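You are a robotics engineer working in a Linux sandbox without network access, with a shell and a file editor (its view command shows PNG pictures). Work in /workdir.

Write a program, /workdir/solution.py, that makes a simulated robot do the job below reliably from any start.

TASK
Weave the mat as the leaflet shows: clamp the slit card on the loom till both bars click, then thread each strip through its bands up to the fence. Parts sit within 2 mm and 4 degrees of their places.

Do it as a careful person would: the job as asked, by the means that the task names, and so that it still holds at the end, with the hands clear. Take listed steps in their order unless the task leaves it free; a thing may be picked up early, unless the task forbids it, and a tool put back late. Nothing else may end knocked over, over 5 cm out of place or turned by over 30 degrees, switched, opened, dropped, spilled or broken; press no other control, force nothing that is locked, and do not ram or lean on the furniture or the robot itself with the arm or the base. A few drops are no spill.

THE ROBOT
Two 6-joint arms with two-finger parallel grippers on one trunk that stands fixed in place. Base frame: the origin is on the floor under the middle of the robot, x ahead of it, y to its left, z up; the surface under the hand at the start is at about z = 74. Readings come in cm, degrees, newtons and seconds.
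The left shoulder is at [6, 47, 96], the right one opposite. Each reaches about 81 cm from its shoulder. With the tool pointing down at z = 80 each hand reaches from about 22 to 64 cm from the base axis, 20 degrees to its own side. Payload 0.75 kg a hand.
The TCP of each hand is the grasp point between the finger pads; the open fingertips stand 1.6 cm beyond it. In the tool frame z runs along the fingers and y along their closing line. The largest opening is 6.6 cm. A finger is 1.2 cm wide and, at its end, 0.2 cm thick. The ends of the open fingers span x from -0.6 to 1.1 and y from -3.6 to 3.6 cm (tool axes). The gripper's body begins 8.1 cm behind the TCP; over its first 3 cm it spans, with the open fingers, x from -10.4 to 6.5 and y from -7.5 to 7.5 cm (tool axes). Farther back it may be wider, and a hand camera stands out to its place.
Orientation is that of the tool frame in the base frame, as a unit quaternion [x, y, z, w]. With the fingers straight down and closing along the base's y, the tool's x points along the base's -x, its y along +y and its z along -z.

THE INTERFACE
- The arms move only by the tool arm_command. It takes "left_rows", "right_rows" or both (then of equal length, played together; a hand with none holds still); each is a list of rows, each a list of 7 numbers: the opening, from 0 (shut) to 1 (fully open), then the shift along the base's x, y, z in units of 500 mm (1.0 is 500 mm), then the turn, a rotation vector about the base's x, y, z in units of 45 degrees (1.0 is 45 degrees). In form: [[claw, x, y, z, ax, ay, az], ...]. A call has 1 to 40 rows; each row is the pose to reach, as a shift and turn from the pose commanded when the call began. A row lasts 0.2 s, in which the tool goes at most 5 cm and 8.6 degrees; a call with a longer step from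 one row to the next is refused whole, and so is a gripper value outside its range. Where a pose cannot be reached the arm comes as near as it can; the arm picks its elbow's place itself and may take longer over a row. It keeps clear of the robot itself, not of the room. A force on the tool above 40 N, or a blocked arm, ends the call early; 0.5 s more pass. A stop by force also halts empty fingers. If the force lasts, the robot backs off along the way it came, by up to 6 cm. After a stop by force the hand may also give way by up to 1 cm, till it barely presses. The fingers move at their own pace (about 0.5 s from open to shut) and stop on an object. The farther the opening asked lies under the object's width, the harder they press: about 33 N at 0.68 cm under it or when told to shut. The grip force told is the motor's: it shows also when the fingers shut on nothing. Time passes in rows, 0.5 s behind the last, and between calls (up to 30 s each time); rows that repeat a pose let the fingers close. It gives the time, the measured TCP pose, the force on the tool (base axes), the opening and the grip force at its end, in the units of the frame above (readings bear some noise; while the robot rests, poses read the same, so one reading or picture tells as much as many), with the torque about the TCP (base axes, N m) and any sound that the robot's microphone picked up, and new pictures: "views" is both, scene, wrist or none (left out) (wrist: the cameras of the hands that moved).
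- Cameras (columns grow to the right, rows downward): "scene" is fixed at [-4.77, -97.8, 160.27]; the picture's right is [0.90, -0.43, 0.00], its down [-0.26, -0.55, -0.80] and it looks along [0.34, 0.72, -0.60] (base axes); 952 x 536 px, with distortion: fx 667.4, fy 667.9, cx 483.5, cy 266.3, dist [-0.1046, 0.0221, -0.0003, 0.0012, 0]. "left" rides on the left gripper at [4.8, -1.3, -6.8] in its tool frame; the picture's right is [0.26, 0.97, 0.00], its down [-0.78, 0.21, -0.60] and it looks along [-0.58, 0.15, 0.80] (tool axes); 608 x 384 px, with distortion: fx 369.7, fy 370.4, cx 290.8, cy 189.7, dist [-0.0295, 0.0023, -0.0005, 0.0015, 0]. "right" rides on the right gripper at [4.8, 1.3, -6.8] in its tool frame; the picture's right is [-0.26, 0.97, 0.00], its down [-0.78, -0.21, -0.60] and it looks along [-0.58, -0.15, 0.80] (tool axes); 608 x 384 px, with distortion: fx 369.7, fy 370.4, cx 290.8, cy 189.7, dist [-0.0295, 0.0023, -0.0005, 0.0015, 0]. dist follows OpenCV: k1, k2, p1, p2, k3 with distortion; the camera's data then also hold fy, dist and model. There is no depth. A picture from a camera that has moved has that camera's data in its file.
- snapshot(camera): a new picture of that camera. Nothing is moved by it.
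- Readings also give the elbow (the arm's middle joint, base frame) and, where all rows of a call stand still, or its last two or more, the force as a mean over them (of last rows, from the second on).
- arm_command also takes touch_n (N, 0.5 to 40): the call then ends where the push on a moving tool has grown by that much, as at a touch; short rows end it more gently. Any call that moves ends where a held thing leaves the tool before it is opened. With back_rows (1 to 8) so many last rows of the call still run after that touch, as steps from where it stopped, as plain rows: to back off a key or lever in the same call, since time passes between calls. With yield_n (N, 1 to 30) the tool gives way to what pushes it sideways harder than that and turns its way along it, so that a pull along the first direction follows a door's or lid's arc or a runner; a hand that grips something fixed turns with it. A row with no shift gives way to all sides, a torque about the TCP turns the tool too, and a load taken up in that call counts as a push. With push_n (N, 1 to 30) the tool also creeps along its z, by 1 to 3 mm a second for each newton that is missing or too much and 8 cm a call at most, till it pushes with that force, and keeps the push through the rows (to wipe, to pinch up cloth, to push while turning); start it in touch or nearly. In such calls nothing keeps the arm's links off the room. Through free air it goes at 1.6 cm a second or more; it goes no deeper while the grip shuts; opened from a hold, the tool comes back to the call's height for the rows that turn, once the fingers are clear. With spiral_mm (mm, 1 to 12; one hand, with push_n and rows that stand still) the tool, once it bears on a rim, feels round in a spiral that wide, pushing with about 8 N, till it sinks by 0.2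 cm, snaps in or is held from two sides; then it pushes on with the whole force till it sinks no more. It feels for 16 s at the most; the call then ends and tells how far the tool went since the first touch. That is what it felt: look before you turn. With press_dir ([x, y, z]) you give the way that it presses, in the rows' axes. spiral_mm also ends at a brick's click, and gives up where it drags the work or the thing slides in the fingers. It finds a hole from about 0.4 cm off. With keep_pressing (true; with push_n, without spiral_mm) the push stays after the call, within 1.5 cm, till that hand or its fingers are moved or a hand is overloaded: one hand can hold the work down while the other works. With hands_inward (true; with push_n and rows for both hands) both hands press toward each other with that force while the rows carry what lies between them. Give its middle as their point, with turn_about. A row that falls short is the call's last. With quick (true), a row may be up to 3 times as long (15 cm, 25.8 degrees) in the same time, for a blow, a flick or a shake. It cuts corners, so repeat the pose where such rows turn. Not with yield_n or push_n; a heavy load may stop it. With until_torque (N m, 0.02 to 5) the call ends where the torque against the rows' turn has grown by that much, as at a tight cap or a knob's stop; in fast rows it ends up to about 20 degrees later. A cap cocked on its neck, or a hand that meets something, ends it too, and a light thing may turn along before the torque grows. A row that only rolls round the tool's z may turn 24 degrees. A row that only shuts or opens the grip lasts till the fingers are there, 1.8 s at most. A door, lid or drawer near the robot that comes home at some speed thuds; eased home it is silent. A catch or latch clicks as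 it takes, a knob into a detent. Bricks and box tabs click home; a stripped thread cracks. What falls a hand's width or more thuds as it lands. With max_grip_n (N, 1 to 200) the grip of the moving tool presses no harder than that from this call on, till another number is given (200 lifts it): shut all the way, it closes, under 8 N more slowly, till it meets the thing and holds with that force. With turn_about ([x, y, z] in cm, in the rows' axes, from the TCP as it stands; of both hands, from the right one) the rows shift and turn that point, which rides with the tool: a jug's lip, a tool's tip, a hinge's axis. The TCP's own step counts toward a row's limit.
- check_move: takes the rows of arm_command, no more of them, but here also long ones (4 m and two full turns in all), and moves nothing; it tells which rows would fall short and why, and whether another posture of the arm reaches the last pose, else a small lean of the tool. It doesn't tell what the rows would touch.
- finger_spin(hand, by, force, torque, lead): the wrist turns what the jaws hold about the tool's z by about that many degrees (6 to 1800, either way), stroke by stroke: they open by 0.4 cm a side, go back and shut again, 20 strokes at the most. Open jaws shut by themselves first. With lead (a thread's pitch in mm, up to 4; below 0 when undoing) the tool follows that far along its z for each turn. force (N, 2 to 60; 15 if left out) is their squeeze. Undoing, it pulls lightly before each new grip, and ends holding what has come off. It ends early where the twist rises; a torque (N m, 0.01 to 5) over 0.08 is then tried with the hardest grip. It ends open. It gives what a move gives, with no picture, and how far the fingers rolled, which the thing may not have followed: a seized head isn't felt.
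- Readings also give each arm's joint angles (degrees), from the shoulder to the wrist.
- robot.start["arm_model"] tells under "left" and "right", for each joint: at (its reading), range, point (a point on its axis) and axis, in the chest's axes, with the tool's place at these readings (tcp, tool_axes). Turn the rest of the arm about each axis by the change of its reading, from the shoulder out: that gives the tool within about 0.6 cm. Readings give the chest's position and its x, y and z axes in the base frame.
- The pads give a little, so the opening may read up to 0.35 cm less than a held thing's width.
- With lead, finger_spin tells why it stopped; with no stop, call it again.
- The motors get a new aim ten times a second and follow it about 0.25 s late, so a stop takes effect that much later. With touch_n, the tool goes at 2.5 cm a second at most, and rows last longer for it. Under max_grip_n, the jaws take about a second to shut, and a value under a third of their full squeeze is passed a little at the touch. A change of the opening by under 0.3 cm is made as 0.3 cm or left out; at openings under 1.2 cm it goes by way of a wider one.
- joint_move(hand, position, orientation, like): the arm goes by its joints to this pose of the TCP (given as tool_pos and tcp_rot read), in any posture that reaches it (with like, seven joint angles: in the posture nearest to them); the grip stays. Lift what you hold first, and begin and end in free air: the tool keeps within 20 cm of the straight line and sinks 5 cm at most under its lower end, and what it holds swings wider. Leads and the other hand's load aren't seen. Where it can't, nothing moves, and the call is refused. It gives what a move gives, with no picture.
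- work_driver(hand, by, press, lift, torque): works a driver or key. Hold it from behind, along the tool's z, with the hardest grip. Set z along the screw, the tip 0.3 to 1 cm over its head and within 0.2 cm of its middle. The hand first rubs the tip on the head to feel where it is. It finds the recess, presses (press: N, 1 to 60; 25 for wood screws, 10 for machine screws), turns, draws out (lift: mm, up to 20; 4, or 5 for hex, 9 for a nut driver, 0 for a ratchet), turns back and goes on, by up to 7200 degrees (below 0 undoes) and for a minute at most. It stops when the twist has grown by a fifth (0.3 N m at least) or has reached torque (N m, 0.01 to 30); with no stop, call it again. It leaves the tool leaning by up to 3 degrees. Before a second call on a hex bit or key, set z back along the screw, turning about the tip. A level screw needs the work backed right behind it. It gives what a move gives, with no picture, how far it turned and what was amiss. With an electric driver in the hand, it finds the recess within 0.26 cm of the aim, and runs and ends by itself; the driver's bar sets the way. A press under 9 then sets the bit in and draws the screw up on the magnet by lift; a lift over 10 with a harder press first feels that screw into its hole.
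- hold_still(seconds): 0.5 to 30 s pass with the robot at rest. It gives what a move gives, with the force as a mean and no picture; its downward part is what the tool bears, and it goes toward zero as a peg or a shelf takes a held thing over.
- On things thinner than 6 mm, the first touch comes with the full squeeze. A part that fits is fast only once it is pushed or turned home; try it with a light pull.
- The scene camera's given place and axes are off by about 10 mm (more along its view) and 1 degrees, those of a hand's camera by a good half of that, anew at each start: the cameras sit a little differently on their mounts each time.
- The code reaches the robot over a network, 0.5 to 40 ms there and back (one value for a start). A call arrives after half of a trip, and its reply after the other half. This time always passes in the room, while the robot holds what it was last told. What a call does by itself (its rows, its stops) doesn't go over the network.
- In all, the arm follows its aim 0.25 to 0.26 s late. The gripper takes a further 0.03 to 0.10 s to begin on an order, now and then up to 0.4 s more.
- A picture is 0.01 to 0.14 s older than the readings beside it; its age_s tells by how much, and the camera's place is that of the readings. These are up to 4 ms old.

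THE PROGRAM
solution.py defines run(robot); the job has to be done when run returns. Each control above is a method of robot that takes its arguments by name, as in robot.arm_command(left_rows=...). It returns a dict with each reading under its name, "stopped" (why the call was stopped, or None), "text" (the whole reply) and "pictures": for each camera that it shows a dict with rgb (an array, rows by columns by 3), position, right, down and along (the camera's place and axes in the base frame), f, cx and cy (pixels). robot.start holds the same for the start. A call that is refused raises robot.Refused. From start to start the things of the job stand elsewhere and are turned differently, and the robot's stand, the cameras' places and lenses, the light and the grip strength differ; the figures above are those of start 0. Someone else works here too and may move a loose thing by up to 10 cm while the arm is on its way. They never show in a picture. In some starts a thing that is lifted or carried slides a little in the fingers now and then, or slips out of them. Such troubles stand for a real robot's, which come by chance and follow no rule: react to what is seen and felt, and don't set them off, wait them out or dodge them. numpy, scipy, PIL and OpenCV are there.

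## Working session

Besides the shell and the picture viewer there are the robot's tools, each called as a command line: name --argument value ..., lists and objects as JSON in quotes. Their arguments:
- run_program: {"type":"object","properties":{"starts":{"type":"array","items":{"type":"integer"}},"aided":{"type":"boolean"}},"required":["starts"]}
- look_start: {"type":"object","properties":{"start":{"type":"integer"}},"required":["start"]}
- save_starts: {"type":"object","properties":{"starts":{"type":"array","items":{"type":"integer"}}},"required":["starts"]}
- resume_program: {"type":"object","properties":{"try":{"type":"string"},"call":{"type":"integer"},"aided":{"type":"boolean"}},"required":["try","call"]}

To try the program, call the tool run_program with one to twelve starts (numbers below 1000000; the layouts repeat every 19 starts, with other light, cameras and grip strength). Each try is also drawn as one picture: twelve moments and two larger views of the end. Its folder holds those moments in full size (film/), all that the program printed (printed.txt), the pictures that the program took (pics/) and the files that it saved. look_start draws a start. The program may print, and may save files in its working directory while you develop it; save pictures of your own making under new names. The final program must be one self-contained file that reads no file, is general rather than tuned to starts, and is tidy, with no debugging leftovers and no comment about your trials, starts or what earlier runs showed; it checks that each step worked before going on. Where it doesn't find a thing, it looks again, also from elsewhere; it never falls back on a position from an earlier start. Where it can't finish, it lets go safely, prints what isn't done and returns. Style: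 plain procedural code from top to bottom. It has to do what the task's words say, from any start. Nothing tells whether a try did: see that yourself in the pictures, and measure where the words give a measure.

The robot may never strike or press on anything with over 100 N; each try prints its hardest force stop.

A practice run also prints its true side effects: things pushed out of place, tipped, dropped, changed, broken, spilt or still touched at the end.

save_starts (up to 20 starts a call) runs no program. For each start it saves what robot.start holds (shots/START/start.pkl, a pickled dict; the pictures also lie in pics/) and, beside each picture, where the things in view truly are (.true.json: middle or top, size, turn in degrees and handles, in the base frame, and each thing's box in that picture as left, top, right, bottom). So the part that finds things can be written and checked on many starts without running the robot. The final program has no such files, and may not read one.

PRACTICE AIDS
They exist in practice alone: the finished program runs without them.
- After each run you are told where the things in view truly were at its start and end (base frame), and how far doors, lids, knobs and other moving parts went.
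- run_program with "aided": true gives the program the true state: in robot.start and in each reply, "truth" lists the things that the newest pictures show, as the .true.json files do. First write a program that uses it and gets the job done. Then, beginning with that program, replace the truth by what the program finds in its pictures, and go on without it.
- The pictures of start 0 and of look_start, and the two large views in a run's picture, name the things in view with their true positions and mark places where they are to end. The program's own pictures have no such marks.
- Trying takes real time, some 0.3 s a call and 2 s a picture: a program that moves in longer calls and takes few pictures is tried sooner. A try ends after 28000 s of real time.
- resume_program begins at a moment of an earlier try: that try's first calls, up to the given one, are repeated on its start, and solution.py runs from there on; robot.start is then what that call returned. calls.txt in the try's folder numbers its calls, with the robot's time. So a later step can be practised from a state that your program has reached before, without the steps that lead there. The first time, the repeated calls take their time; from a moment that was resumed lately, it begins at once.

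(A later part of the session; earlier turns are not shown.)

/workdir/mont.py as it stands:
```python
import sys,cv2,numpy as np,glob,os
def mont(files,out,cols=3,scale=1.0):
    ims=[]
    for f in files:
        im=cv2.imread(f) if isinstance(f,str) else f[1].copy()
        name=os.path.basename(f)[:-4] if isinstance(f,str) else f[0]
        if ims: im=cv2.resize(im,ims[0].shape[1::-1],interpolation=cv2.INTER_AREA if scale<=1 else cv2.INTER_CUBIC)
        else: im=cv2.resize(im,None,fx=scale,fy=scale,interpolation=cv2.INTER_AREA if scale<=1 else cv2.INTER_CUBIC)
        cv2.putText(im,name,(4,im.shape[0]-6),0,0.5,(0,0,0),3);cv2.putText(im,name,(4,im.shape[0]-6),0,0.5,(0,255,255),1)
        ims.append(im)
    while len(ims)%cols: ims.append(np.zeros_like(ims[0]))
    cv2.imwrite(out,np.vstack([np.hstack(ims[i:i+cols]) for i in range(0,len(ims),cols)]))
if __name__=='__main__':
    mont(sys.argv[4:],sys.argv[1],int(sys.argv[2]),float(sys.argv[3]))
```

View /workdir/my/a.png

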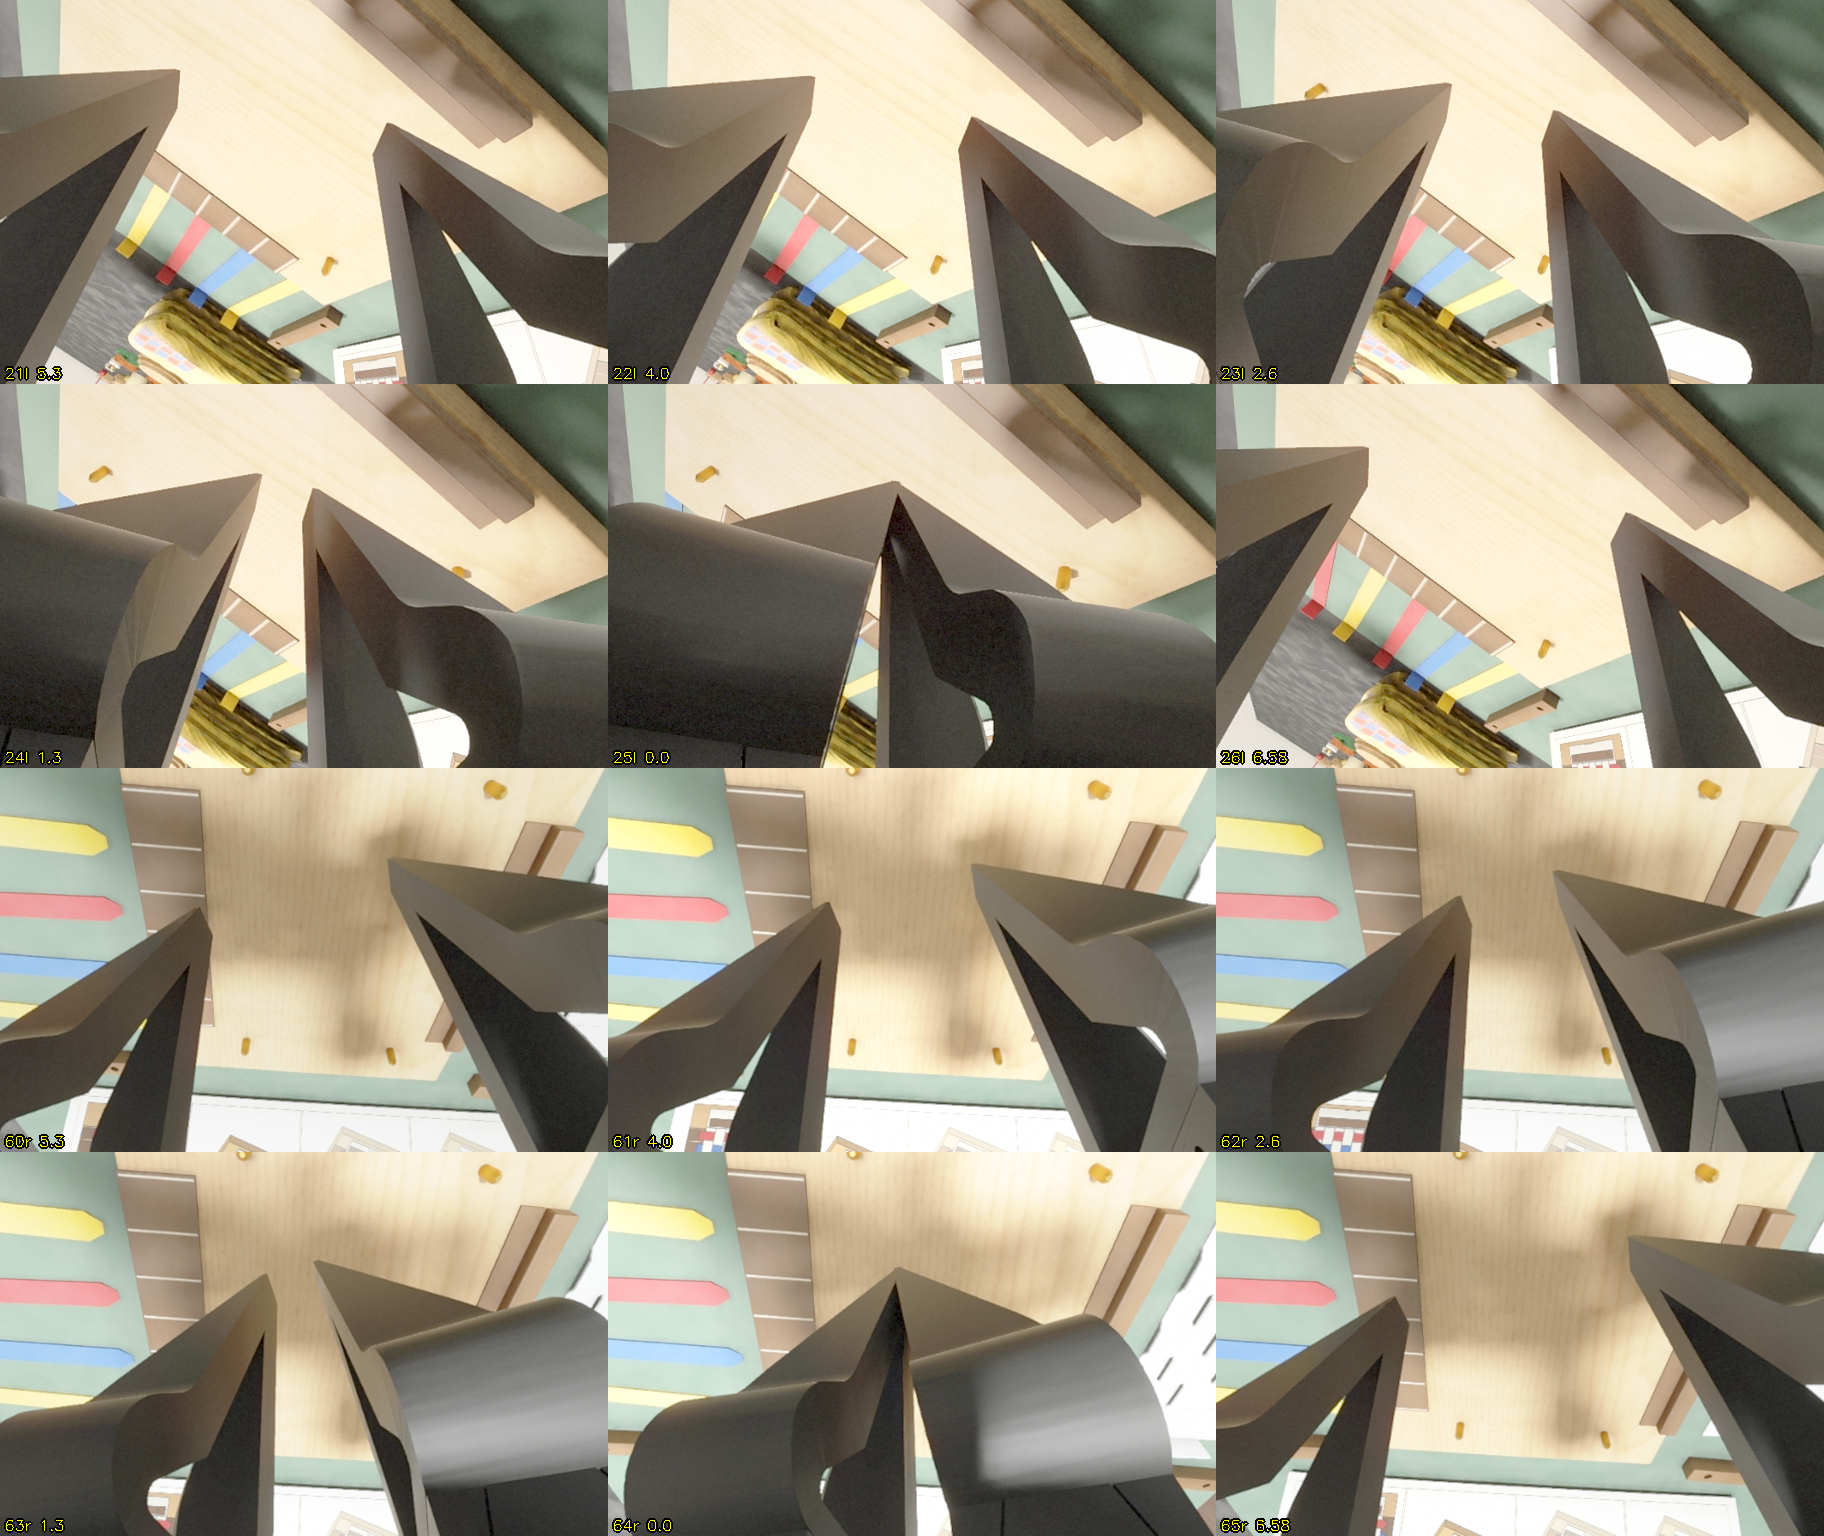

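```bash
cd /workdir; cat > dev/vis.py <<'E'
import numpy as np, cv2
from scipy.spatial.transform import Rotation as Rot

def unit(v):
    v = np.asarray(v, float)
    return v / np.linalg.norm(v, axis=-1, keepdims=True)


def frame(p=(0, 0, 0), R=np.eye(3)):
    T = np.eye(4)
    T[:3, :3], T[:3, 3] = R, p
    return T


def inv(T):
    return frame(-T[:3, :3].T @ T[:3, 3], T[:3, :3].T)


def step(d):
    """The small motion with shift d[:3] and rotation vector d[3:]."""
    return frame(d[:3], cv2.Rodrigues(np.array(d[3:], float))[0])


def twist(T):
    return np.r_[T[:3, 3], Rot.from_matrix(T[:3, :3]).as_rotvec()]


def apply(T, points):
    return np.asarray(points, float) @ T[:3, :3].T + T[:3, 3]


def adjoint(T):
    """Carries a small motion from frame T into the frame that T is given in."""
    R, A = T[:3, :3], np.zeros((6, 6))
    A[:3, :3] = A[3:, 3:] = R
    A[:3, 3:] = np.cross(T[:3, 3], R.T).T
    return A


COLOURS = {
    'table': (75, 73, 72), 'board': (125, 165, 135), 'wood': (235, 195, 130), 'wood side': (130, 98, 45),
    'walnut': (140, 95, 65), 'walnut side': (70, 45, 28), 'line': (235, 220, 195), 'brass': (175, 110, 20),
    'card': (235, 232, 226), 'card tab': (175, 172, 165), 'slit': (40, 40, 36), 'hole': (140, 150, 110),
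    'red': (220, 80, 85), 'blue': (90, 145, 215), 'yellow': (240, 215, 95),
    'red tab': (140, 25, 30), 'blue tab': (25, 60, 125), 'yellow tab': (180, 140, 25),
    'finger': (38, 35, 30), 'unknown': (100, 100, 100)}
MATERIALS = list(COLOURS)
UNKNOWN = MATERIALS.index('unknown')


def tone(rgb):
    """Log brightness and two log colour ratios: their steps hardly depend on the light."""
    mix = np.array([[.2, .2, .2], [.7, -.7, 0], [.4, .4, -.8]], np.float32)
    return np.log(np.asarray(rgb, np.float32) + 20) @ mix.T


TONES = tone([COLOURS[m] for m in MATERIALS])


def flat(outline, z):
    return [(x, y, z) for x, y in outline]


def rect(x0, x1, y0, y1):
    return [(x0, y0), (x1, y0), (x1, y1), (x0, y1)]


def circle(x, y, r, n=10):
    r = r / np.cos(np.pi / n)
    return [(x + r * np.cos(a), y + r * np.sin(a)) for a in np.arange(n) * 2 * np.pi / n]


def walls(low, high, material):
    return [([low[i - 1], low[i], high[i], high[i - 1]], material) for i in range(len(low))]


def prism(outline, z0, z1, top, side):
    return [(flat(outline, z1), top)] + walls(flat(outline, z0), flat(outline, z1), side)


def build(faces, spacing):
    """A model from convex faces (corners anticlockwise from outside), with points along their edges."""
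    corners = [np.array(v, float) for v, _ in faces]
    a = np.vstack(corners)
    b = np.vstack([np.roll(v, -1, 0) for v in corners])
    owner = np.repeat(np.arange(len(faces)), [len(v) for v in corners])
    length = np.linalg.norm(b - a, axis=1)
    count = np.maximum(1, np.round(length / spacing)).astype(int)
    edge = np.repeat(np.arange(len(a)), count)
    share = np.concatenate([(np.arange(n) + .5) / n for n in count])
    return dict(a=a, b=b, first=np.searchsorted(owner, np.arange(len(faces))),
                normal=unit([np.cross(v, np.roll(v, -1, 0)).sum(0) for v in corners]),
                material=np.array([MATERIALS.index(m) for _, m in faces]),
                points=a[edge] + share[:, None] * (b - a)[edge], along=unit(b - a)[edge],
                face=owner[edge], size=(length / count)[edge], edge=edge, share=share)


def prepare(picture):
    K = np.array([[picture['f'], 0, picture['cx']], [0, picture.get('fy', picture['f']), picture['cy']], [0, 0, 1]])
    rgb = np.ascontiguousarray(picture['rgb'])
    size = rgb.shape[1::-1]
    maps = cv2.initUndistortRectifyMap(K, np.array(picture.get('dist', np.zeros(5)), float), None, K, size, cv2.CV_32FC1)
    rgb = cv2.remap(rgb.astype(np.float32), *maps, cv2.INTER_LINEAR, borderMode=cv2.BORDER_REPLICATE)
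    return dict(rgb=cv2.GaussianBlur(rgb, (0, 0), .6), K=K, size=np.array(size), blurred={})


def project(view, points):
    K = view['K']
    return points[..., :2] / np.maximum(points[..., 2:], .1) * [K[0, 0], K[1, 1]] + K[:2, 2]


def rays(view, pixels):
    K = view['K']
    return np.c_[(pixels - K[:2, 2]) / [K[0, 0], K[1, 1]], np.ones(len(pixels))]


def cast(scene, ray):
    """Depth and material of what each ray meets first; scene lists models with their poses in the camera."""
    depth, material = np.full(len(ray), 1e4), np.zeros(len(ray), int)
    for model, T in scene:
        eye = inv(T)[:3, 3]
        r = (ray @ T[:3, :3]).astype(np.float32)
        sides = np.cross(model['a'] - eye, model['b'] - eye).astype(np.float32)
        height = np.sum(model['normal'] * (model['a'][model['first']] - eye), 1)
        face, i = np.nonzero(np.logical_and.reduceat(sides @ r.T <= 0, model['first']) & (height < -1e-6)[:, None])
        d = height[face] / np.minimum(np.sum(model['normal'][face] * r[i], 1), -1e-9)
        order = np.argsort(-d)
        order = order[d[order] < depth[i[order]]]
        depth[i[order]], material[i[order]] = d[order], model['material'][face[order]]
    return depth, material


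def edge_geometry(view, model, T, ids):
    """Pixels of edge points, their outward normals, and how the pixels move with the model."""
    X = model['points'][ids]
    P = apply(T, X)
    pixel = project(view, P)
    along = project(view, P + .01 * model['along'][ids] @ T[:3, :3].T) - pixel
    scale = np.linalg.norm(along, axis=1) + 1e-9
    normal = np.c_[-along[:, 1], along[:, 0]] / scale[:, None]
    z = np.maximum(P[:, 2], .1)[:, None, None]
    lens = view['K'][0, 0] / z * (T[:2, :3] - P[:, :2, None] / z * T[2, :3])
    return pixel, normal, np.concatenate([lens, np.cross(X[:, None], lens)], 2), 100 * scale * model['size'][ids]


def visible_edges(view, model, T, others):
    """The edge points that should show, with the step in tone that is expected across each."""
    eye = inv(T)[:3, 3]
    P = apply(T, model['points'])
    pixel = project(view, P)
    facing = np.sum(model['normal'][model['face']] * (eye - model['points']), 1) > 0
    ids = np.nonzero(facing & (P[:, 2] > 1) & np.all((pixel > 4) & (pixel < view['size'] - 5), 1)
                     & (model['material'][model['face']] != UNKNOWN))[0]
    pixel, normal, _, _ = edge_geometry(view, model, T, ids)
    depth, met = cast(others + [(model, T)], rays(view, np.vstack([pixel - .4 * normal, pixel + .15 * normal, pixel + 1.5 * normal])))
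    depth, met, own = depth.reshape(3, -1), met.reshape(3, -1), model['material'][model['face'][ids]]
    keep = (met[0] == own) & (met[1] != own) & (met[2] != UNKNOWN) & (met[1] != UNKNOWN) & (depth[1] > P[ids, 2] * .99)
    return ids[keep], unit(TONES[own[keep]] - TONES[met[1][keep]] + 1e-6)


def lookup(image, pixels):
    pixels = np.ascontiguousarray(pixels, np.float32)
    return cv2.remap(image, pixels, None, cv2.INTER_LINEAR, borderMode=cv2.BORDER_REPLICATE)


def agreement(found, expected):
    return np.sum(found * expected, -1) / (np.sqrt(np.sum(found * found, -1)) + .08)


def contrast_score(view, pixel, normal, expected, blur):
    """How well the picture's steps in tone agree with the expected ones; one row of points per guess."""
    if blur not in view['blurred']:
        view['blurred'][blur] = cv2.GaussianBlur(tone(view['rgb']), (0, 0), .6 * blur)
    image = view['blurred'][blur]
    found = lookup(image, pixel - blur * normal) - lookup(image, pixel + blur * normal)
    inside = np.all((pixel > 0) & (pixel < view['size'] - 1), -1)
    return np.maximum(agreement(found, expected), 0) ** 2 * inside


def find_edges(view, pixel, normal, expected, reach):
    """Offset along each normal to the best fitting edge, and how well that edge fits."""
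    n = int(np.ceil(reach)) + 3
    offsets = np.arange(-n, n + 1.)
    line = pixel[:, None] + offsets[None, :, None] * normal[:, None]
    side = (normal[:, ::-1] * [1, -1])[:, None]
    rgb = (lookup(view['rgb'], line - side) + lookup(view['rgb'], line) + lookup(view['rgb'], line + side)) / 3
    tones = tone(rgb)
    fits = agreement(tones[:, :-4] - tones[:, 4:], expected[:, None])
    slope = np.linalg.norm(rgb[:, 1:-3] - rgb[:, 3:-1], axis=2)
    peak = (slope[:, 1:-1] >= slope[:, :-2]) & (slope[:, 1:-1] > slope[:, 2:])
    fits = np.maximum(fits[:, 1:-1], 0) * peak
    best = np.argmax(fits ** 2 * np.exp(-.5 * (offsets[3:-3] / reach) ** 2), 1)
    row = np.arange(len(pixel))
    lo, mid, hi = (np.log(slope[row, best + k] + 1) for k in range(3))
    return offsets[3:-3][best] + np.clip(.5 * (hi - lo) / np.maximum(2 * mid - lo - hi, 1e-6), -.5, .5), fits[row, best]


def search_pose(view, model, T, cov, others):
    """Draws guesses from the pose's uncertainty and narrows them down to those that fit the picture."""
    rng = np.random.default_rng(0)
    mean, spread, prior = np.zeros(6), cov * 1.5, np.linalg.inv(cov)
    for _ in range(8):
        pose = T @ step(mean)
        ids, expected = visible_edges(view, model, pose, others)
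        if len(ids) < 8:
            break
        pixel, normal, J, size = edge_geometry(view, model, pose, ids)
        sigma = np.sqrt(np.median(np.einsum('nij,jk,nik->n', J, spread, J)) / 2)
        if sigma < 1.5:
            break
        some = rng.choice(len(ids), 150, p=size / size.sum())
        guesses = rng.normal(size=(1200 if sigma > 6 else 400, 6)) @ np.linalg.cholesky(spread).T
        moved = pixel[some] + (guesses @ J[some].reshape(-1, 6).T).reshape(len(guesses), -1, 2)
        score = contrast_score(view, moved, normal[some], expected[some], 6 if sigma > 12 else 3 if sigma > 5 else 1.5).mean(1)
        score -= .001 * np.sum((guesses + mean) @ prior * (guesses + mean), 1)
        best = guesses[np.argsort(-score)[:12]]
        mean, spread = mean + best[:5].mean(0), .7 * np.cov(best.T) + .04 * spread
    return mean


def fit_pose(view, model, T, cov, others):
    """Fits a model's edges to the picture, from pose T with covariance cov."""
    d, prior = search_pose(view, model, T, cov, others), np.linalg.inv(cov)
    for reach in (5, 4, 3, 2, 2):
        pose = T @ step(d)
        if reach in (5, 3):
            ids, expected = visible_edges(view, model, pose, others)
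        if len(ids) < 8:
            return None
        pixel, normal, J, size = edge_geometry(view, model, pose, ids)
        offset, fits = find_edges(view, pixel, normal, expected, reach)
        J, size = np.einsum('ni,nij->nj', normal, J), np.minimum(size, 10)
        target = offset + J @ d
        for _ in range(4):
            error = target - J @ d
            weight = (fits > .3) * fits * size / 8 / (1 + (error / (.45 * reach)) ** 2) ** 2
            info, pull = J.T @ (J * weight[:, None]), J.T @ (weight * target)
            d = np.linalg.solve(info + prior, pull)
    good = (fits > .3) & (np.abs(target - J @ d) < 1.3)
    return dict(d=d, info=info, pull=pull, share=size[good].sum() / size.sum(), length=size[good].sum(),
                ids=ids, good=good, found=pixel + offset[:, None] * normal, weight=weight, pixel=pixel, fits=fits)
E
cat > dev/geo0.py <<'E'
from vis import *
G=dict(lh=3.0,pl=7.2,p0=7.1,pt=.1,pitch=2.4,lw=.06,f0=7.1,f1=8.5,f2=9.5,fh=.9,fl=7.2,px=8.5,py=5.,pr=.25,ph=.85,ph2=1.1,pr2=.1,
 ct=.08,cr=.3,hr=.33,tw=2.,tt=.1,sw=.95,sw2=1.2,bhr=.3,st=.06,stt=.1,sc=1.0,sn=.25,shw=.85,sl=8.2,cw=7.,cl=11.2,th=2.,sth=2.,bl=6.6,bw=.8,bh=1.4,
 ax=.6,bx=-.6,az=1.6,bz=1.6,ay=0.,at=.2,cx=1.8,cy=2.5,dx=-1.8,dy=0.05,ex=1.8)
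def loom_faces(g):
    F=prism(rect(-12,12,-10.5,9.5),-g['lh'],0,'wood','wood side')
    F+=prism(rect(-g['pl'],g['pl'],-10.5,-g['p0']),0,g['pt'],'walnut','walnut')
    F+=[(flat(rect(i*g['pitch']-g['lw'],i*g['pitch']+g['lw'],-10.4,-g['p0']-.1),g['pt']+.005),'line') for i in range(-3,4)]
    F+=prism(rect(-g['fl'],g['fl'],g['f0'],g['f1']),0,g['pt'],'walnut','walnut')
    F+=prism(rect(-g['fl'],g['fl'],g['f1'],g['f2']),0,g['fh'],'walnut','walnut side')
    for x in(-g['px'],g['px']):
        for y in(-g['py'],g['py']):
            a,b,c=flat(circle(x,y,g['pr'],8),0),flat(circle(x,y,g['pr'],8),g['ph']),flat(circle(x,y,g['pr2'],8),g['ph2'])
            F+=walls(a,b,'brass')+walls(b,c,'brass')+[(c,'brass')]
    return F
def card_faces(g):
    t,W,L=g['ct'],g['cw'],g['cl']; top=t+g['cr']
    F=[(flat(rect(-L,L,-W,W),t),'card')]
    F+=[(flat(circle(x,y,g['hr']),t+.005),'hole') for x in(-g['px'],g['px']) for y in(-g['py'],g['py'])]
    F+=prism(rect(-L,-L+g['tt'],-g['tw'],g['tw']),0,g['th'],'card tab','card tab')+prism(rect(L-g['tt'],L,-g['tw'],g['tw']),0,g['th'],'card tab','card tab')
    for lane in range(6):
        x=(lane-2.5)*g['pitch']
        for band in range(1-lane%2,7,2):
            y0,y1=(band-3.5)*W/3.5,(band-2.5)*W/3.5
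            F.append((flat(rect(x-g['sw'],x+g['sw'],y0,y1),top),'card'))
            ring=[(x-g['sw2'],top/2),(x-g['sw'],t),(x+g['sw'],t),(x+g['sw2'],top/2),(x+g['sw'],top-t),(x-g['sw'],top-t)]
            F+=[([(u,y0,z) for u,z in ring],'slit'),([(u,y1,z) for u,z in ring[::-1]],'slit')]
    return F
def bar_faces(g):
    return prism(rect(-g['bw'],g['bw'],-g['bl'],g['bl']),0,g['bh'],'walnut','walnut side')+[(flat(circle(0,y,g['bhr']),g['bh']+.005),'slit') for y in(-g['py'],g['py'])]
def strip_faces(g,c):
    w,l=g['shw'],g['sl']
    return [(flat([(-w,-l),(w,-l),(w,l-g['sc']),(g['sn'],l),(-g['sn'],l),(-w,l-g['sc'])],g['st']),c)]+prism(rect(-w,w,-l,-l+g['stt']),0,g['sth'],c+' tab',c+' tab')
def board_faces(g):
    return [(flat(rect(-29,29,-30,30),0),'board')]+walls(flat(rect(-29,29,-30,30),-.9),flat(rect(-29,29,-30,30),0),'table')
def finger_faces(g,gap):
    A=(g['ax'],g['ay'],g['az']);B=(g['bx'],g['ay'],g['bz']);A2=(g['ax'],g['at'],g['az']);B2=(g['bx'],g['at'],g['bz'])
    C=(g['cx'],g['cy'],-4.4);D=(g['dx'],g['dy'],-4.4);E=(g['ex'],g['dy'],-4.4);H=(g['dx'],g['cy'],-4.4)
    F=[[A,B,D],[A,D,E],[A,E,C],[A,C,A2],[A2,C,H,B2],[B,B2,H,D],[A,A2,B2,B]]
    out=[]
    for s in(1,-1):
        out+=[([(x,s*(y+gap/2),z) for x,y,z in f[::s]],'finger') for f in F]
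    return out
def cam_pose(p):
    R=np.array([p['right'],p['down'],p['along']]).T; U,_,V=np.linalg.svd(R)
    return frame(p['position'],U@V)
def tool_pose(h,r): return frame(r[h+'_tool_pos'],Rot.from_quat(r[h+'_tcp_rot']).as_matrix())
def draw(view,fits,sc=2):
    im=cv2.resize(view['rgb'][:,:,::-1].clip(0,255).astype(np.uint8),None,fx=sc,fy=sc,interpolation=cv2.INTER_CUBIC)
    for f in fits:
        if f is None: continue
        for p,g in zip(f['pixel'],f['good']):
            cv2.circle(im,tuple(np.round(((p+.5)*sc-.5)*8).astype(int).tolist()),8,(255,0,255) if g else (255,255,0),-1,cv2.LINE_AA,3)
    return im
E
cat > fing.py <<'E'
import pickle,sys; sys.path.insert(0,'dev')
from geo0 import *
from mont import mont
from scipy.optimize import least_squares
np.set_printoptions(precision=4,suppress=True,linewidth=200)
ST=[pickle.load(open(f'shots/{s}/start.pkl','rb')) for s in range(20)]
M0={}
for h in('left','right'):
    Ms=[inv(tool_pose(h,s))@cam_pose(s['pictures'][h]) for s in ST]
    M0[h]=frame(np.mean([m[:3,3] for m in Ms],0),Rot.from_matrix([m[:3,:3] for m in Ms]).mean().as_matrix()); print(M0[h],twist(M0[h]))
pickle.dump(M0,open('dev/M0.pkl','wb'))
v=prepare(ST[0]['pictures']['left'])
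obs=[('left',5.3,-1,(179,70),(178,105),(0,80),(30,383)),('left',5.3,1,(388,123),(374,155),(607,238),(408,383)),('left',1.3,1,(314,105),(303,137),(515,227),(308,383)),('left',1.3,-1,(261,91),None,(45,124),(182,383)),
('right',5.3,-1,(200,140),(212,168),(0,249),(186,383)),('right',5.3,1,(389,90),(391,122),(607,117),(518,383)),('right',1.3,-1,(268,122),(276,150),(68,240),(273,383)),('right',1.3,1,(315,109),None,(495,159),(400,383))]
keys=['ax','bx','az','bz','ay','cx','cy','dx','dy']
def res(x):
    g=dict(G); g.update(zip(keys,x[12:])); r=list(x[:12]/np.tile([.4,.4,.4,.01,.01,.01],2))+[(g[k]-G[k])/(.1 if k in('az','bz','ax','bx') else 2) for k in keys]
    for h,gap,s,A,B,C,D in obs:
        T=inv(M0[h]@step(x[:6] if h=='left' else x[6:12])); P=lambda x,y,z:project(v,apply(T,[x,s*(y+gap/2),z]))
        r+=list(P(g['ax'],g['ay'],g['az'])-A)
        if B: r+=list(P(g['bx'],g['ay'],g['bz'])-B)
        for a,b,c in((P(g['ax'],g['at'],g['az']),P(g['cx'],g['cy'],-4.4),C),(P(g['bx'],g['ay'],g['bz']),P(g['dx'],g['dy'],-4.4),D)):
            u=unit(b-a); r.append(u[0]*(c[1]-a[1])-u[1]*(c[0]-a[0]))
    return np.array(r)
s=least_squares(res,np.r_[np.zeros(12),[G[k] for k in keys]]); print(s.x[:12],dict(zip(keys,s.x[12:].round(3))),s.fun.round(1))
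E
python3 fing.py
```

```text
[[ 0.2567 -0.7758 -0.5763  4.7409]
 [ 0.9665  0.2061  0.153  -1.2567]
 [ 0.0001 -0.5963  0.8028 -6.8749]
 [ 0.      0.      0.      1.    ]] [ 4.7409 -1.2567 -6.8749 -0.5434 -0.418   1.2636]
[[-0.2564 -0.7755 -0.577   4.8018]
 [ 0.9666 -0.2057 -0.1531  1.2578]
 [ 0.     -0.5969  0.8023 -6.8156]
 [ 0.      0.      0.      1.    ]] [ 4.8018  1.2578 -6.8156 -0.4483 -0.5828  1.7596]
[ 0.1959  0.6471  0.2732 -0.0098 -0.0005 -0.0019 -0.2581  0.6358 -0.6807  0.0053  0.0137 -0.0038] {'ax': np.float64(0.497), 'bx': np.float64(-0.456), 'az': np.float64(1.62), 'bz': np.float64(1.647), 'ay': np.float64(0.022), 'cx': np.float64(1.852), 'cy': np.float64(2.703), 'dx': np.float64(-2.455), 'dy': np.float64(0.533)} [ 0.5  1.6  0.7 -1.  -0.1 -0.2 -0.6  1.6 -1.7  0.5  1.4 -0.4 -1.   1.4  0.2  0.5  0.   0.   0.1 -0.3  0.2  0.1  1.1 -1.7  1.9 -5.2  4.9  0.1  1.  -0.4 -1.1  0.7  1.1  0.3  0.3  0.7  0.2  0.9  0.4
  0.8  1.   3.4 -7.9  0.2 -2.4  0.7 -3.4 -0.5 -4.7  0.4  2.5  1.3  1.9  3.6 -2.3 -0.2 -0.5  1.   0.   9.5 -0.1  0.4  1.2  4.5 -4.7]
```

```bash
cd /workdir; cat > fing2.py <<'E'
import pickle,sys; sys.path.insert(0,'dev')
from geo0 import *
from mont import mont
from scipy.optimize import least_squares
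np.set_printoptions(precision=3,suppress=True,linewidth=200)
ST=[pickle.load(open(f'shots/{s}/start.pkl','rb')) for s in range(20)]
M0=pickle.load(open('dev/M0.pkl','rb'))
for s in ST[:6]: print([twist(inv(M0[h])@inv(tool_pose(h,s))@cam_pose(s['pictures'][h])) for h in M0])
v=prepare(ST[0]['pictures']['left'])
obs=[('left',5.3,-1,(179,70),(178,105),(0,80),(30,383)),('left',5.3,1,(388,123),(374,155),(607,238),(408,383)),('left',1.3,1,(314,105),(303,137),(515,227),(308,383)),('left',1.3,-1,(261,91),None,(45,124),(182,383)),
('right',5.3,-1,(200,140),(212,168),(0,249),(186,383)),('right',5.3,1,(389,90),(391,122),(607,117),(518,383)),('right',1.3,-1,(268,122),(276,150),(68,240),(273,383)),('right',1.3,1,(315,109),None,(495,159),(400,383))]
keys=['ax','bx','az','bz','ay','cx','cy','dx','dy']
def res(x):
    r=list(x[:12]/np.tile([.4,.4,.4,.01,.01,.01],2)); gs={}
    for s,xx in((1,x[12:21]),(-1,x[21:30])):
        g=dict(G); g.update(zip(keys,xx)); gs[s]=g; r+=[(g[k]-G[k])/(.3 if k in('az','bz','ax','bx') else 2) for k in keys]
    for h,gap,s,A,B,C,D in obs:
        g=gs[s]; gap=gap*x[30]
        T=inv(M0[h]@step(x[:6] if h=='left' else x[6:12])); P=lambda x,y,z:project(v,apply(T,[x,s*(y+gap/2),z]))
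        r+=list(P(g['ax'],g['ay'],g['az'])-A)
        if B: r+=list(P(g['bx'],g['ay'],g['bz'])-B)
        for a,b,c in((P(g['ax'],g['ay']+.1,g['az']),P(g['cx'],g['cy'],-4.4),C),(P(g['bx'],g['ay'],g['bz']),P(g['dx'],g['dy'],-4.4),D)):
            u=unit(b-a); r.append(u[0]*(c[1]-a[1])-u[1]*(c[0]-a[0]))
    return np.array(r)
s=least_squares(res,np.r_[np.zeros(12),[G[k] for k in keys]*2,1]); print(s.x[:12],keys,s.x[12:21],s.x[21:],s.fun.round(1),sep='\n')
E
python3 fing2.py
```

```text
[array([-0.036, -0.001,  0.003,  0.   ,  0.   ,  0.001]), array([ 0.079, -0.035, -0.011, -0.   ,  0.   ,  0.001])]
[array([-0.033, -0.043, -0.027,  0.   , -0.   ,  0.001]), array([0.106, 0.068, 0.009, 0.002, 0.001, 0.   ])]
[array([-0.024, -0.019,  0.015, -0.001, -0.   ,  0.001]), array([ 0.025, -0.047, -0.022, -0.   ,  0.001,  0.001])]
[array([ 0.029,  0.011,  0.007,  0.001, -0.001, -0.001]), array([-0.068,  0.047,  0.025, -0.   , -0.001, -0.001])]
[array([ 0.008, -0.021,  0.037,  0.001, -0.001, -0.001]), array([-0.068,  0.012,  0.013,  0.001, -0.   ,  0.001])]
[array([ 0.04 , -0.024, -0.009, -0.001, -0.   , -0.001]), array([-0.1  ,  0.073,  0.044, -0.   ,  0.001, -0.   ])]
[ 0.209  0.448  0.619 -0.011 -0.015  0.003 -0.302  0.578 -0.459  0.009  0.003  0.001]
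['ax', 'bx', 'az', 'bz', 'ay', 'cx', 'cy', 'dx', 'dy']
[ 0.539 -0.42   1.757  1.796 -0.1    1.953  2.362 -2.643  0.517]
[ 0.604 -0.277  1.549  1.551  0.136  1.829  3.324 -2.047  0.534  0.968]
[ 0.5  1.1  1.5 -1.1 -1.5  0.3 -0.8  1.4 -1.1  0.9  0.3  0.1 -0.2  0.6  0.5  0.7 -0.   0.1 -0.1 -0.4  0.2  0.   1.1 -0.2 -0.2  0.1  0.   0.4 -0.1  0.2 -1.4  2.  -2.8  2.3 -3.8  4.8  0.7 -0.4 -0.1
 -1.4  0.6  0.1  0.4 -0.6  0.8  0.4 -2.7  1.1  1.   1.6 -1.8 -2.8  0.8 -1.5  0.8 -3.3 -0.6 -5.5 -1.3  1.5  0.1  1.4  2.7 -1.   0.   0.   1.1 -0.3  5.5  1.4  0.2  0.4 -0.2  0. ]
```

```bash
cd /workdir; cat > fing3.py <<'E'
import pickle,sys; sys.path.insert(0,'dev')
from geo0 import *
from mont import mont
np.set_printoptions(precision=3,suppress=True,linewidth=200)
M0=pickle.load(open('dev/M0.pkl','rb'))
L=pickle.load(open('runs/004_start17/log.pkl','rb'))
for t,kw,r in L[3:20:3]:
    if r.get('pictures'): h=kw['h']; print(twist(inv(M0[h])@inv(tool_pose(h,r))@cam_pose(r['pictures'][h])))
ims=[]
for i,(t,kw,r) in enumerate(L):
    if t!='finger': continue
    h=kw['h']; v=prepare(r['pictures'][h]); g=v['rgb'].max(2)
    m=cv2.morphologyEx((g<(125 if h=='left' else 80)).astype(np.uint8),cv2.MORPH_OPEN,np.ones((2,2)))
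    cs=[c for c in cv2.findContours(m,cv2.RETR_EXTERNAL,cv2.CHAIN_APPROX_NONE)[0] if cv2.contourArea(c)>8000 and c[:,0,1].max()>300]
    if h=='left': print(h,r[h+'_finger_gap'],[cv2.approxPolyDP(c,1.5,True)[:,0].tolist() for c in cs if c[:,0,0].max()>500])
    ims.append((str(r[h+'_finger_gap']),(255*(v['rgb'][50:180,140:440,::-1]/255)**.6).astype(np.uint8)))
mont(ims[:6],'my/a.png',2,3)
E
python3 fing3.py | cut -c1-700
```

```text
[-0.05  -0.041  0.025 -0.     0.     0.002]
[-0.076  0.005  0.024  0.002  0.001  0.002]
[ 0.022  0.006  0.011  0.001 -0.004  0.001]
[ 0.036  0.006  0.043  0.002 -0.003  0.001]
[ 0.042  0.027  0.035  0.    -0.003  0.   ]
left 5.3 [[[388, 124], [374, 157], [390, 253], [400, 333], [338, 349], [401, 337], [403, 339], [408, 379], [402, 381], [403, 383], [519, 383], [511, 362], [489, 320], [493, 316], [517, 311], [533, 328], [607, 351], [607, 197], [561, 214], [409, 133]]]
left 4.0 [[[365, 118], [353, 145], [352, 157], [366, 268], [372, 339], [339, 348], [372, 341], [375, 348], [376, 378], [378, 383], [489, 383], [477, 351], [464, 325], [465, 321], [484, 317], [490, 321], [585, 352], [595, 357], [604, 366], [607, 373], [607, 196], [555, 217], [548, 218]]]
left 2.6 [[[0, 0], [0, 383], [126, 383], [133, 368], [136, 370], [137, 376], [145, 379], [137, 371], [135, 362], [145, 333], [155, 316], [157, 320], [165, 324], [167, 330], [191, 343], [206, 359], [216, 362], [222, 369], [241, 383], [259, 383], [259, 381], [265, 383], [333, 383], [285, 349], [278, 350], [268, 343], [270, 340], [324, 317], [339, 326], [339, 348], [342, 351], [344, 383], [455, 383], [436, 328], [462, 321], [527, 345], [539, 361], [541, 371], [540, 383], [607, 383], [607, 195], [540, 222], [532, 223], [344, 113], [338, 112], [327, 143], [338, 293], [337, 307], [332, 305], [326, 306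], [275, 330], [270, 337], [242, 318], [238, 318], [233, 329], [230, 330], [220, 323], [227, 308],
left 1.3 [[[0, 0], [0, 383], [167, 383], [170, 380], [174, 362], [184, 339], [190, 341], [210, 362], [221, 366], [243, 383], [261, 383], [244, 371], [245, 368], [267, 383], [423, 383], [409, 333], [439, 325], [458, 332], [468, 342], [472, 353], [472, 371], [463, 383], [607, 383], [607, 195], [517, 230], [320, 107], [314, 106], [304, 136], [307, 314], [274, 330], [270, 336], [242, 316], [238, 317], [234, 327], [230, 329], [220, 322], [228, 307], [202, 290], [201, 284], [219, 233], [230, 187], [244, 149], [251, 109], [261, 92], [245, 92], [51, 126], [23, 120], [21, 116], [9, 0]]]
left 0.0 [[[0, 0], [0, 383], [215, 383], [218, 372], [222, 367], [243, 383], [607, 383], [607, 193], [525, 227], [468, 220], [288, 98], [139, 136], [134, 135], [120, 142], [41, 119], [22, 118], [20, 116], [8, 0]]]
left 6.58 [[[411, 130], [397, 157], [396, 163], [427, 325], [424, 328], [340, 348], [428, 330], [439, 383], [548, 383], [535, 355], [511, 313], [515, 310], [542, 304], [575, 335], [607, 345], [607, 195], [569, 209], [439, 142]]]
```

View /workdir/my/a.png

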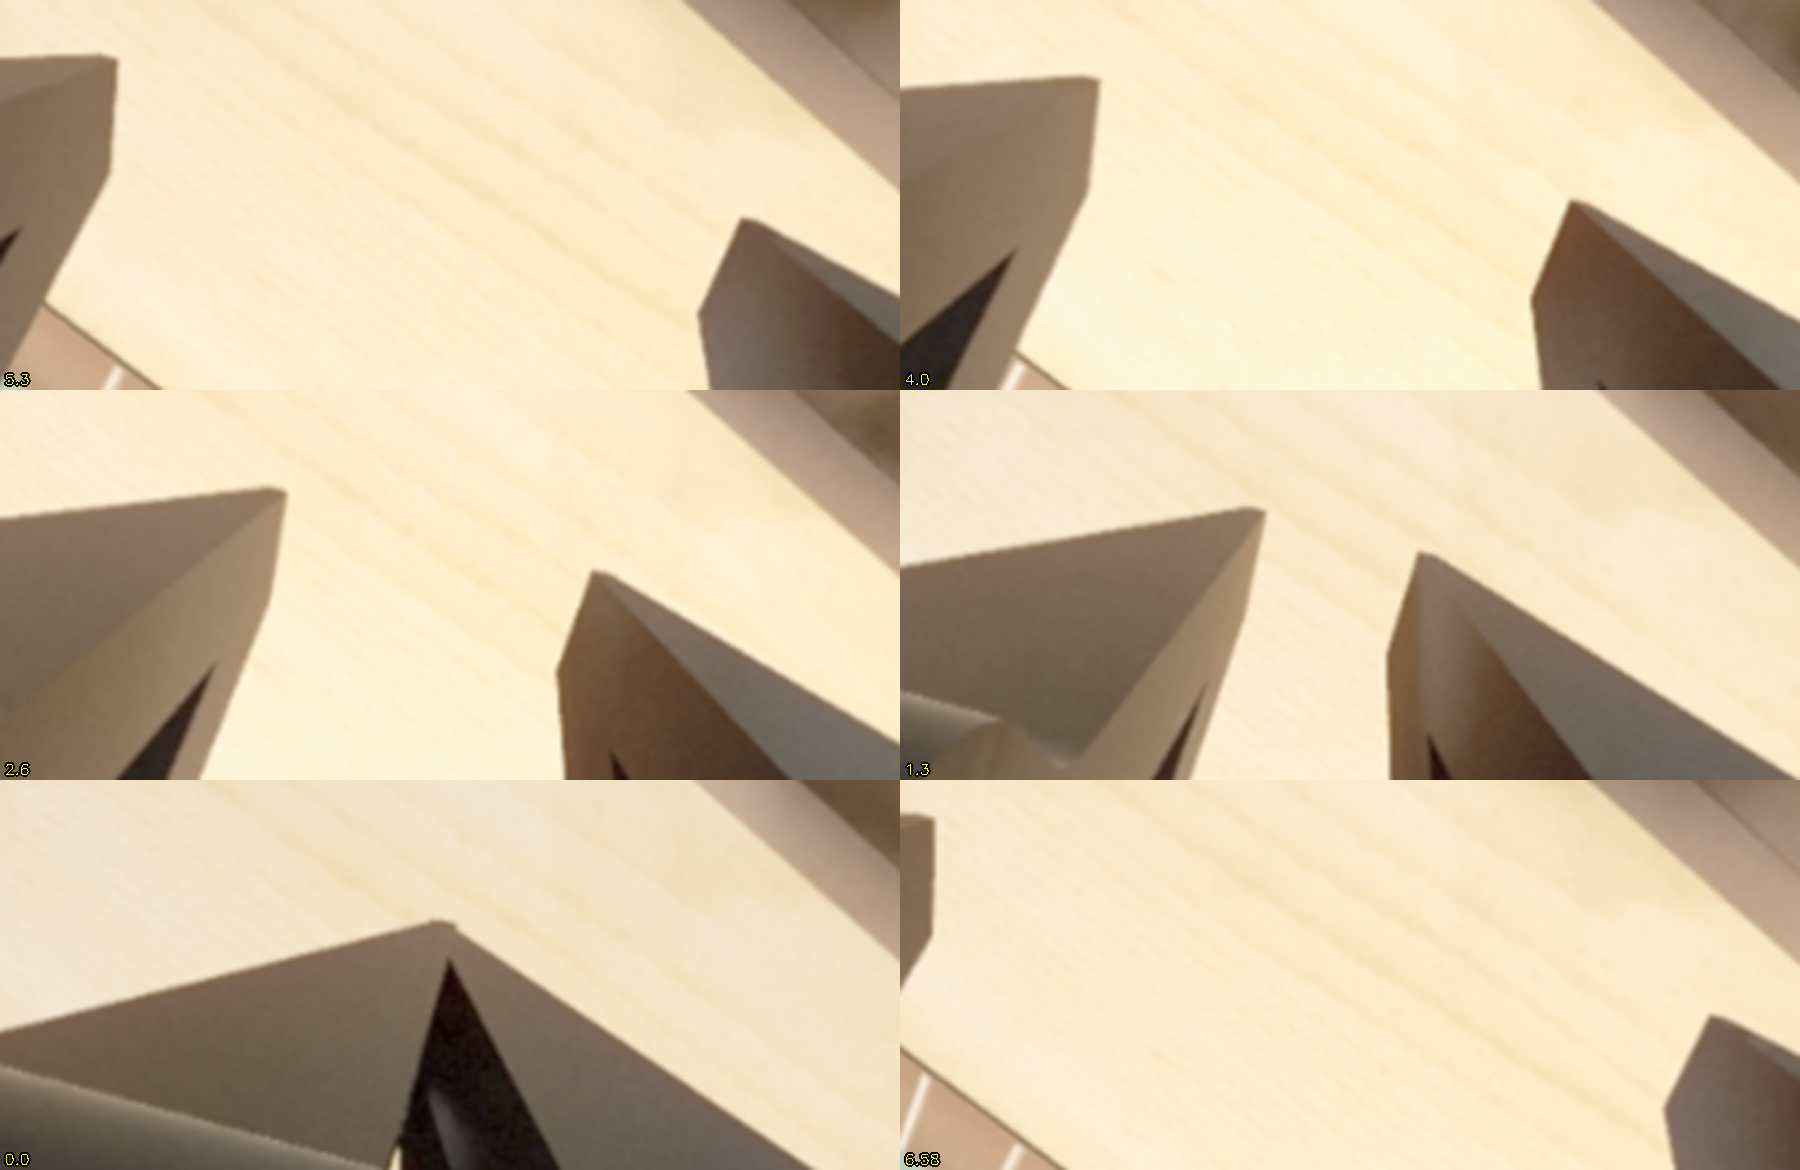

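```bash
cd /workdir; cat > dev/ba.py <<'E'
from geo0 import *
def ab(faces):
    c=[np.array(v,float) for v,_ in faces]; return np.vstack(c),np.vstack([np.roll(v,-1,0) for v in c])
def dgeo(fn,g,keys):
    a0,b0=ab(fn(g)); out=[]
    for k in keys:
        g2=dict(g); g2[k]+=1e-3; a,b=ab(fn(g2)); out.append(((a-a0)*1e3,(b-b0)*1e3))
    return np.array([o[0] for o in out]),np.array([o[1] for o in out])
def measure(view,model,T,others,reach,D):
    ids,exp=visible_edges(view,model,T,others)
    if len(ids)<3: return None
    pixel,normal,J,size=edge_geometry(view,model,T,ids)
    off,fits=find_edges(view,pixel,normal,exp,reach)
    J=np.einsum('ni,nij->nj',normal,J)
    e,s=model['edge'][ids],model['share'][ids][None,:,None]
    Jg=np.einsum('knj,nj->nk',D[0][:,e]*(1-s)+D[1][:,e]*s,J[:,:3])
    w=(fits>.3)*fits*np.minimum(size,10)/8/(1+(off/(.45*reach))**2)**2
    return dict(J=J,Jg=Jg,off=off,w=w,pixel=pixel,good=(fits>.3)&(abs(off)<1),ids=ids,exp=exp,normal=normal,fits=fits)
E
cat > fing4.py <<'E'
import pickle,sys,time; sys.path.insert(0,'dev')
from ba import *
from mont import mont
np.set_printoptions(precision=3,suppress=True,linewidth=200)
M0=pickle.load(open('dev/M0.pkl','rb'))
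g=dict(G); g.update(ax=.5,bx=-.46,az=1.62,bz=1.62,ay=0,at=.12,cx=1.85,cy=2.7,dx=-2.45,dy=.53)
V=[];C=[];H=[]
for s in range(20):
    st=pickle.load(open(f'shots/{s}/start.pkl','rb'))
    for h in M0: V.append((len(C),prepare(st['pictures'][h]),6.59)); C.append(M0[h].copy()); H.append(h)
for s,run in((17,'004'),(8,'004')):
    for t,kw,r in pickle.load(open(f'runs/{run}_start{s}/log.pkl','rb')):
        if t=='finger' and r[kw['h']+'_finger_gap']>2: V.append((2*s+(kw['h']=='right'),prepare(r['pictures'][kw['h']]),kw['claw']*6.59))
t0=time.time(); ims=[]
for c,v,gap in V[:40]:
    T=inv(C[c]); A=adjoint(C[c]); cov=A@np.diag([.45]*3+[.01]*3)**2@A.T
    f=fit_pose(v,build(finger_faces(g,gap),.1),T,cov,[]); C[c]=inv(T@step(f['d'])); print(round(f['share'],2),end=' '); v['blurred'].clear()
print(time.time()-t0)
keys=['ax','bx','az','bz','ay','at','cx','cy','dx','dy']; n=len(keys); N=n+6*len(C)
for it,reach in enumerate([6,6,4,4,3,3,2,2,2]):
    Hs=np.zeros((N,N)); b=np.zeros(N); ss=[];ms=[]
    Hs[:n,:n]+=np.eye(n)*1
    for c,v,gap in V:
        fn=lambda g:finger_faces(g,gap)
        m=measure(v,build(fn(g),.1),inv(C[c]),[],reach,dgeo(fn,g,keys)); ms.append(m)
        idx=np.r_[np.arange(n),n+6*c+np.arange(6)]; J=np.c_[m['Jg'],-m['J']@adjoint(inv(C[c]))]
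        w=m['w']*10*(m['good'].mean()>.3 or it<3)
        Hs[np.ix_(idx,idx)]+=J.T@(J*w[:,None]); b[idx]+=J.T@(w*m['off']); ss.append((m['good'].mean(),np.median(abs(m['off']))))
    W=1/np.array([.35]*3+[.007]*3)**2
    for c in range(len(C)):
        i=n+6*c+np.arange(6); Hs[i,i]+=W; b[i]-=W*twist(inv(M0[H[c]])@C[c])
    d=np.linalg.solve(Hs,b)
    for k,x in zip(keys,d): g[k]+=x
    for c in range(len(C)): C[c]=C[c]@step(d[n+6*c:n+6*c+6])
    print(np.mean(ss,0),{k:round(float(g[k]),3) for k in keys})
print(np.sqrt(np.diag(np.linalg.inv(Hs)))[:n])
E=np.array([twist(inv(M0[h])@c) for h,c in zip(H,C)]); print(E.std(0)); print(np.c_[np.linalg.norm(E[:,:3],axis=1),np.degrees(np.linalg.norm(E[:,3:],axis=1)),np.array(ss)[:40,0]].T)
pickle.dump(C,open('dev/mounts.pkl','wb'))
mont([(str(i),draw(V[i][1],[ms[i]],1)) for i in(0,1,5,8,41,42,45,46,50)],'my/a.png',3,1)
E
python3 fing4.py
```

```text
0.77 0.91 0.79 0.99 0.98 0.67 0.99 0.92 0.97 0.78 1.0 0.97 0.86 0.99 0.85 0.89 0.8 0.82 0.85 0.99 0.87 0.97 0.92 0.97 0.68 1.0 0.94 0.97 0.97 0.81 0.98 1.0 0.91 1.0 0.92 0.76 0.96 0.83 0.88 0.98 2.6865181922912598
[0.824 0.363] {'ax': 0.445, 'bx': -0.551, 'az': 1.602, 'bz': 1.586, 'ay': 0.007, 'at': 0.171, 'cx': 1.802, 'cy': 2.742, 'dx': -2.503, 'dy': 0.563}
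[0.137 3.687] {'ax': 0.464, 'bx': -0.478, 'az': 1.78, 'bz': 1.638, 'ay': 0.032, 'at': 0.293, 'cx': 2.001, 'cy': 2.415, 'dx': -2.41, 'dy': 0.543}
[0.083 2.573] {'ax': 0.478, 'bx': -0.506, 'az': 1.855, 'bz': 1.764, 'ay': 0.074, 'at': 0.32, 'cx': 1.987, 'cy': 2.462, 'dx': -2.401, 'dy': 0.547}
[0.076 2.62 ] {'ax': 0.183, 'bx': -0.893, 'az': 1.571, 'bz': 1.577, 'ay': 0.312, 'at': 0.514, 'cx': 1.522, 'cy': 2.408, 'dx': -2.702, 'dy': 0.686}
[0.08  2.175] {'ax': 0.19, 'bx': -1.002, 'az': 1.593, 'bz': 1.57, 'ay': 0.311, 'at': 0.443, 'cx': 1.594, 'cy': 2.445, 'dx': -2.714, 'dy': 0.684}
[0.069 2.142] {'ax': 0.19, 'bx': -1.002, 'az': 1.593, 'bz': 1.57, 'ay': 0.311, 'at': 0.443, 'cx': 1.594, 'cy': 2.445, 'dx': -2.714, 'dy': 0.684}
[0.073 1.572] {'ax': 0.224, 'bx': -1.016, 'az': 1.623, 'bz': 1.621, 'ay': 0.304, 'at': 0.351, 'cx': 1.601, 'cy': 2.445, 'dx': -2.727, 'dy': 0.678}
[0.061 1.578] {'ax': 0.224, 'bx': -1.016, 'az': 1.623, 'bz': 1.621, 'ay': 0.304, 'at': 0.351, 'cx': 1.601, 'cy': 2.445, 'dx': -2.727, 'dy': 0.678}
[0.063 1.574] {'ax': 0.224, 'bx': -1.016, 'az': 1.623, 'bz': 1.621, 'ay': 0.304, 'at': 0.351, 'cx': 1.601, 'cy': 2.445, 'dx': -2.727, 'dy': 0.678}
[1. 1. 1. 1. 1. 1. 1. 1. 1. 1.]
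[0. 0. 0. 0. 0. 0.]
[[0.    0.    0.    0.    0.    0.    0.    0.    0.    0.    0.    0.    0.    0.    0.    0.    0.    0.    0.    0.    0.    0.    0.    0.    0.    0.    0.    0.    0.    0.    0.    0.
  0.    0.    0.    0.    0.    0.    0.    0.   ]
 [0.    0.    0.    0.    0.    0.    0.    0.    0.    0.    0.    0.    0.    0.    0.    0.    0.    0.    0.    0.    0.    0.    0.    0.    0.    0.    0.    0.    0.    0.    0.    0.
  0.    0.    0.    0.    0.    0.    0.    0.   ]
 [0.019 0.01  0.153 0.01  0.037 0.029 0.251 0.048 0.028 0.171 0.047 0.005 0.06  0.01  0.023 0.152 0.07  0.033 0.033 0.038 0.074 0.029 0.042 0.038 0.079 0.176 0.028 0.024 0.042 0.038 0.014 0.052
  0.233 0.062 0.019 0.057 0.033 0.043 0.13  0.038]]
```

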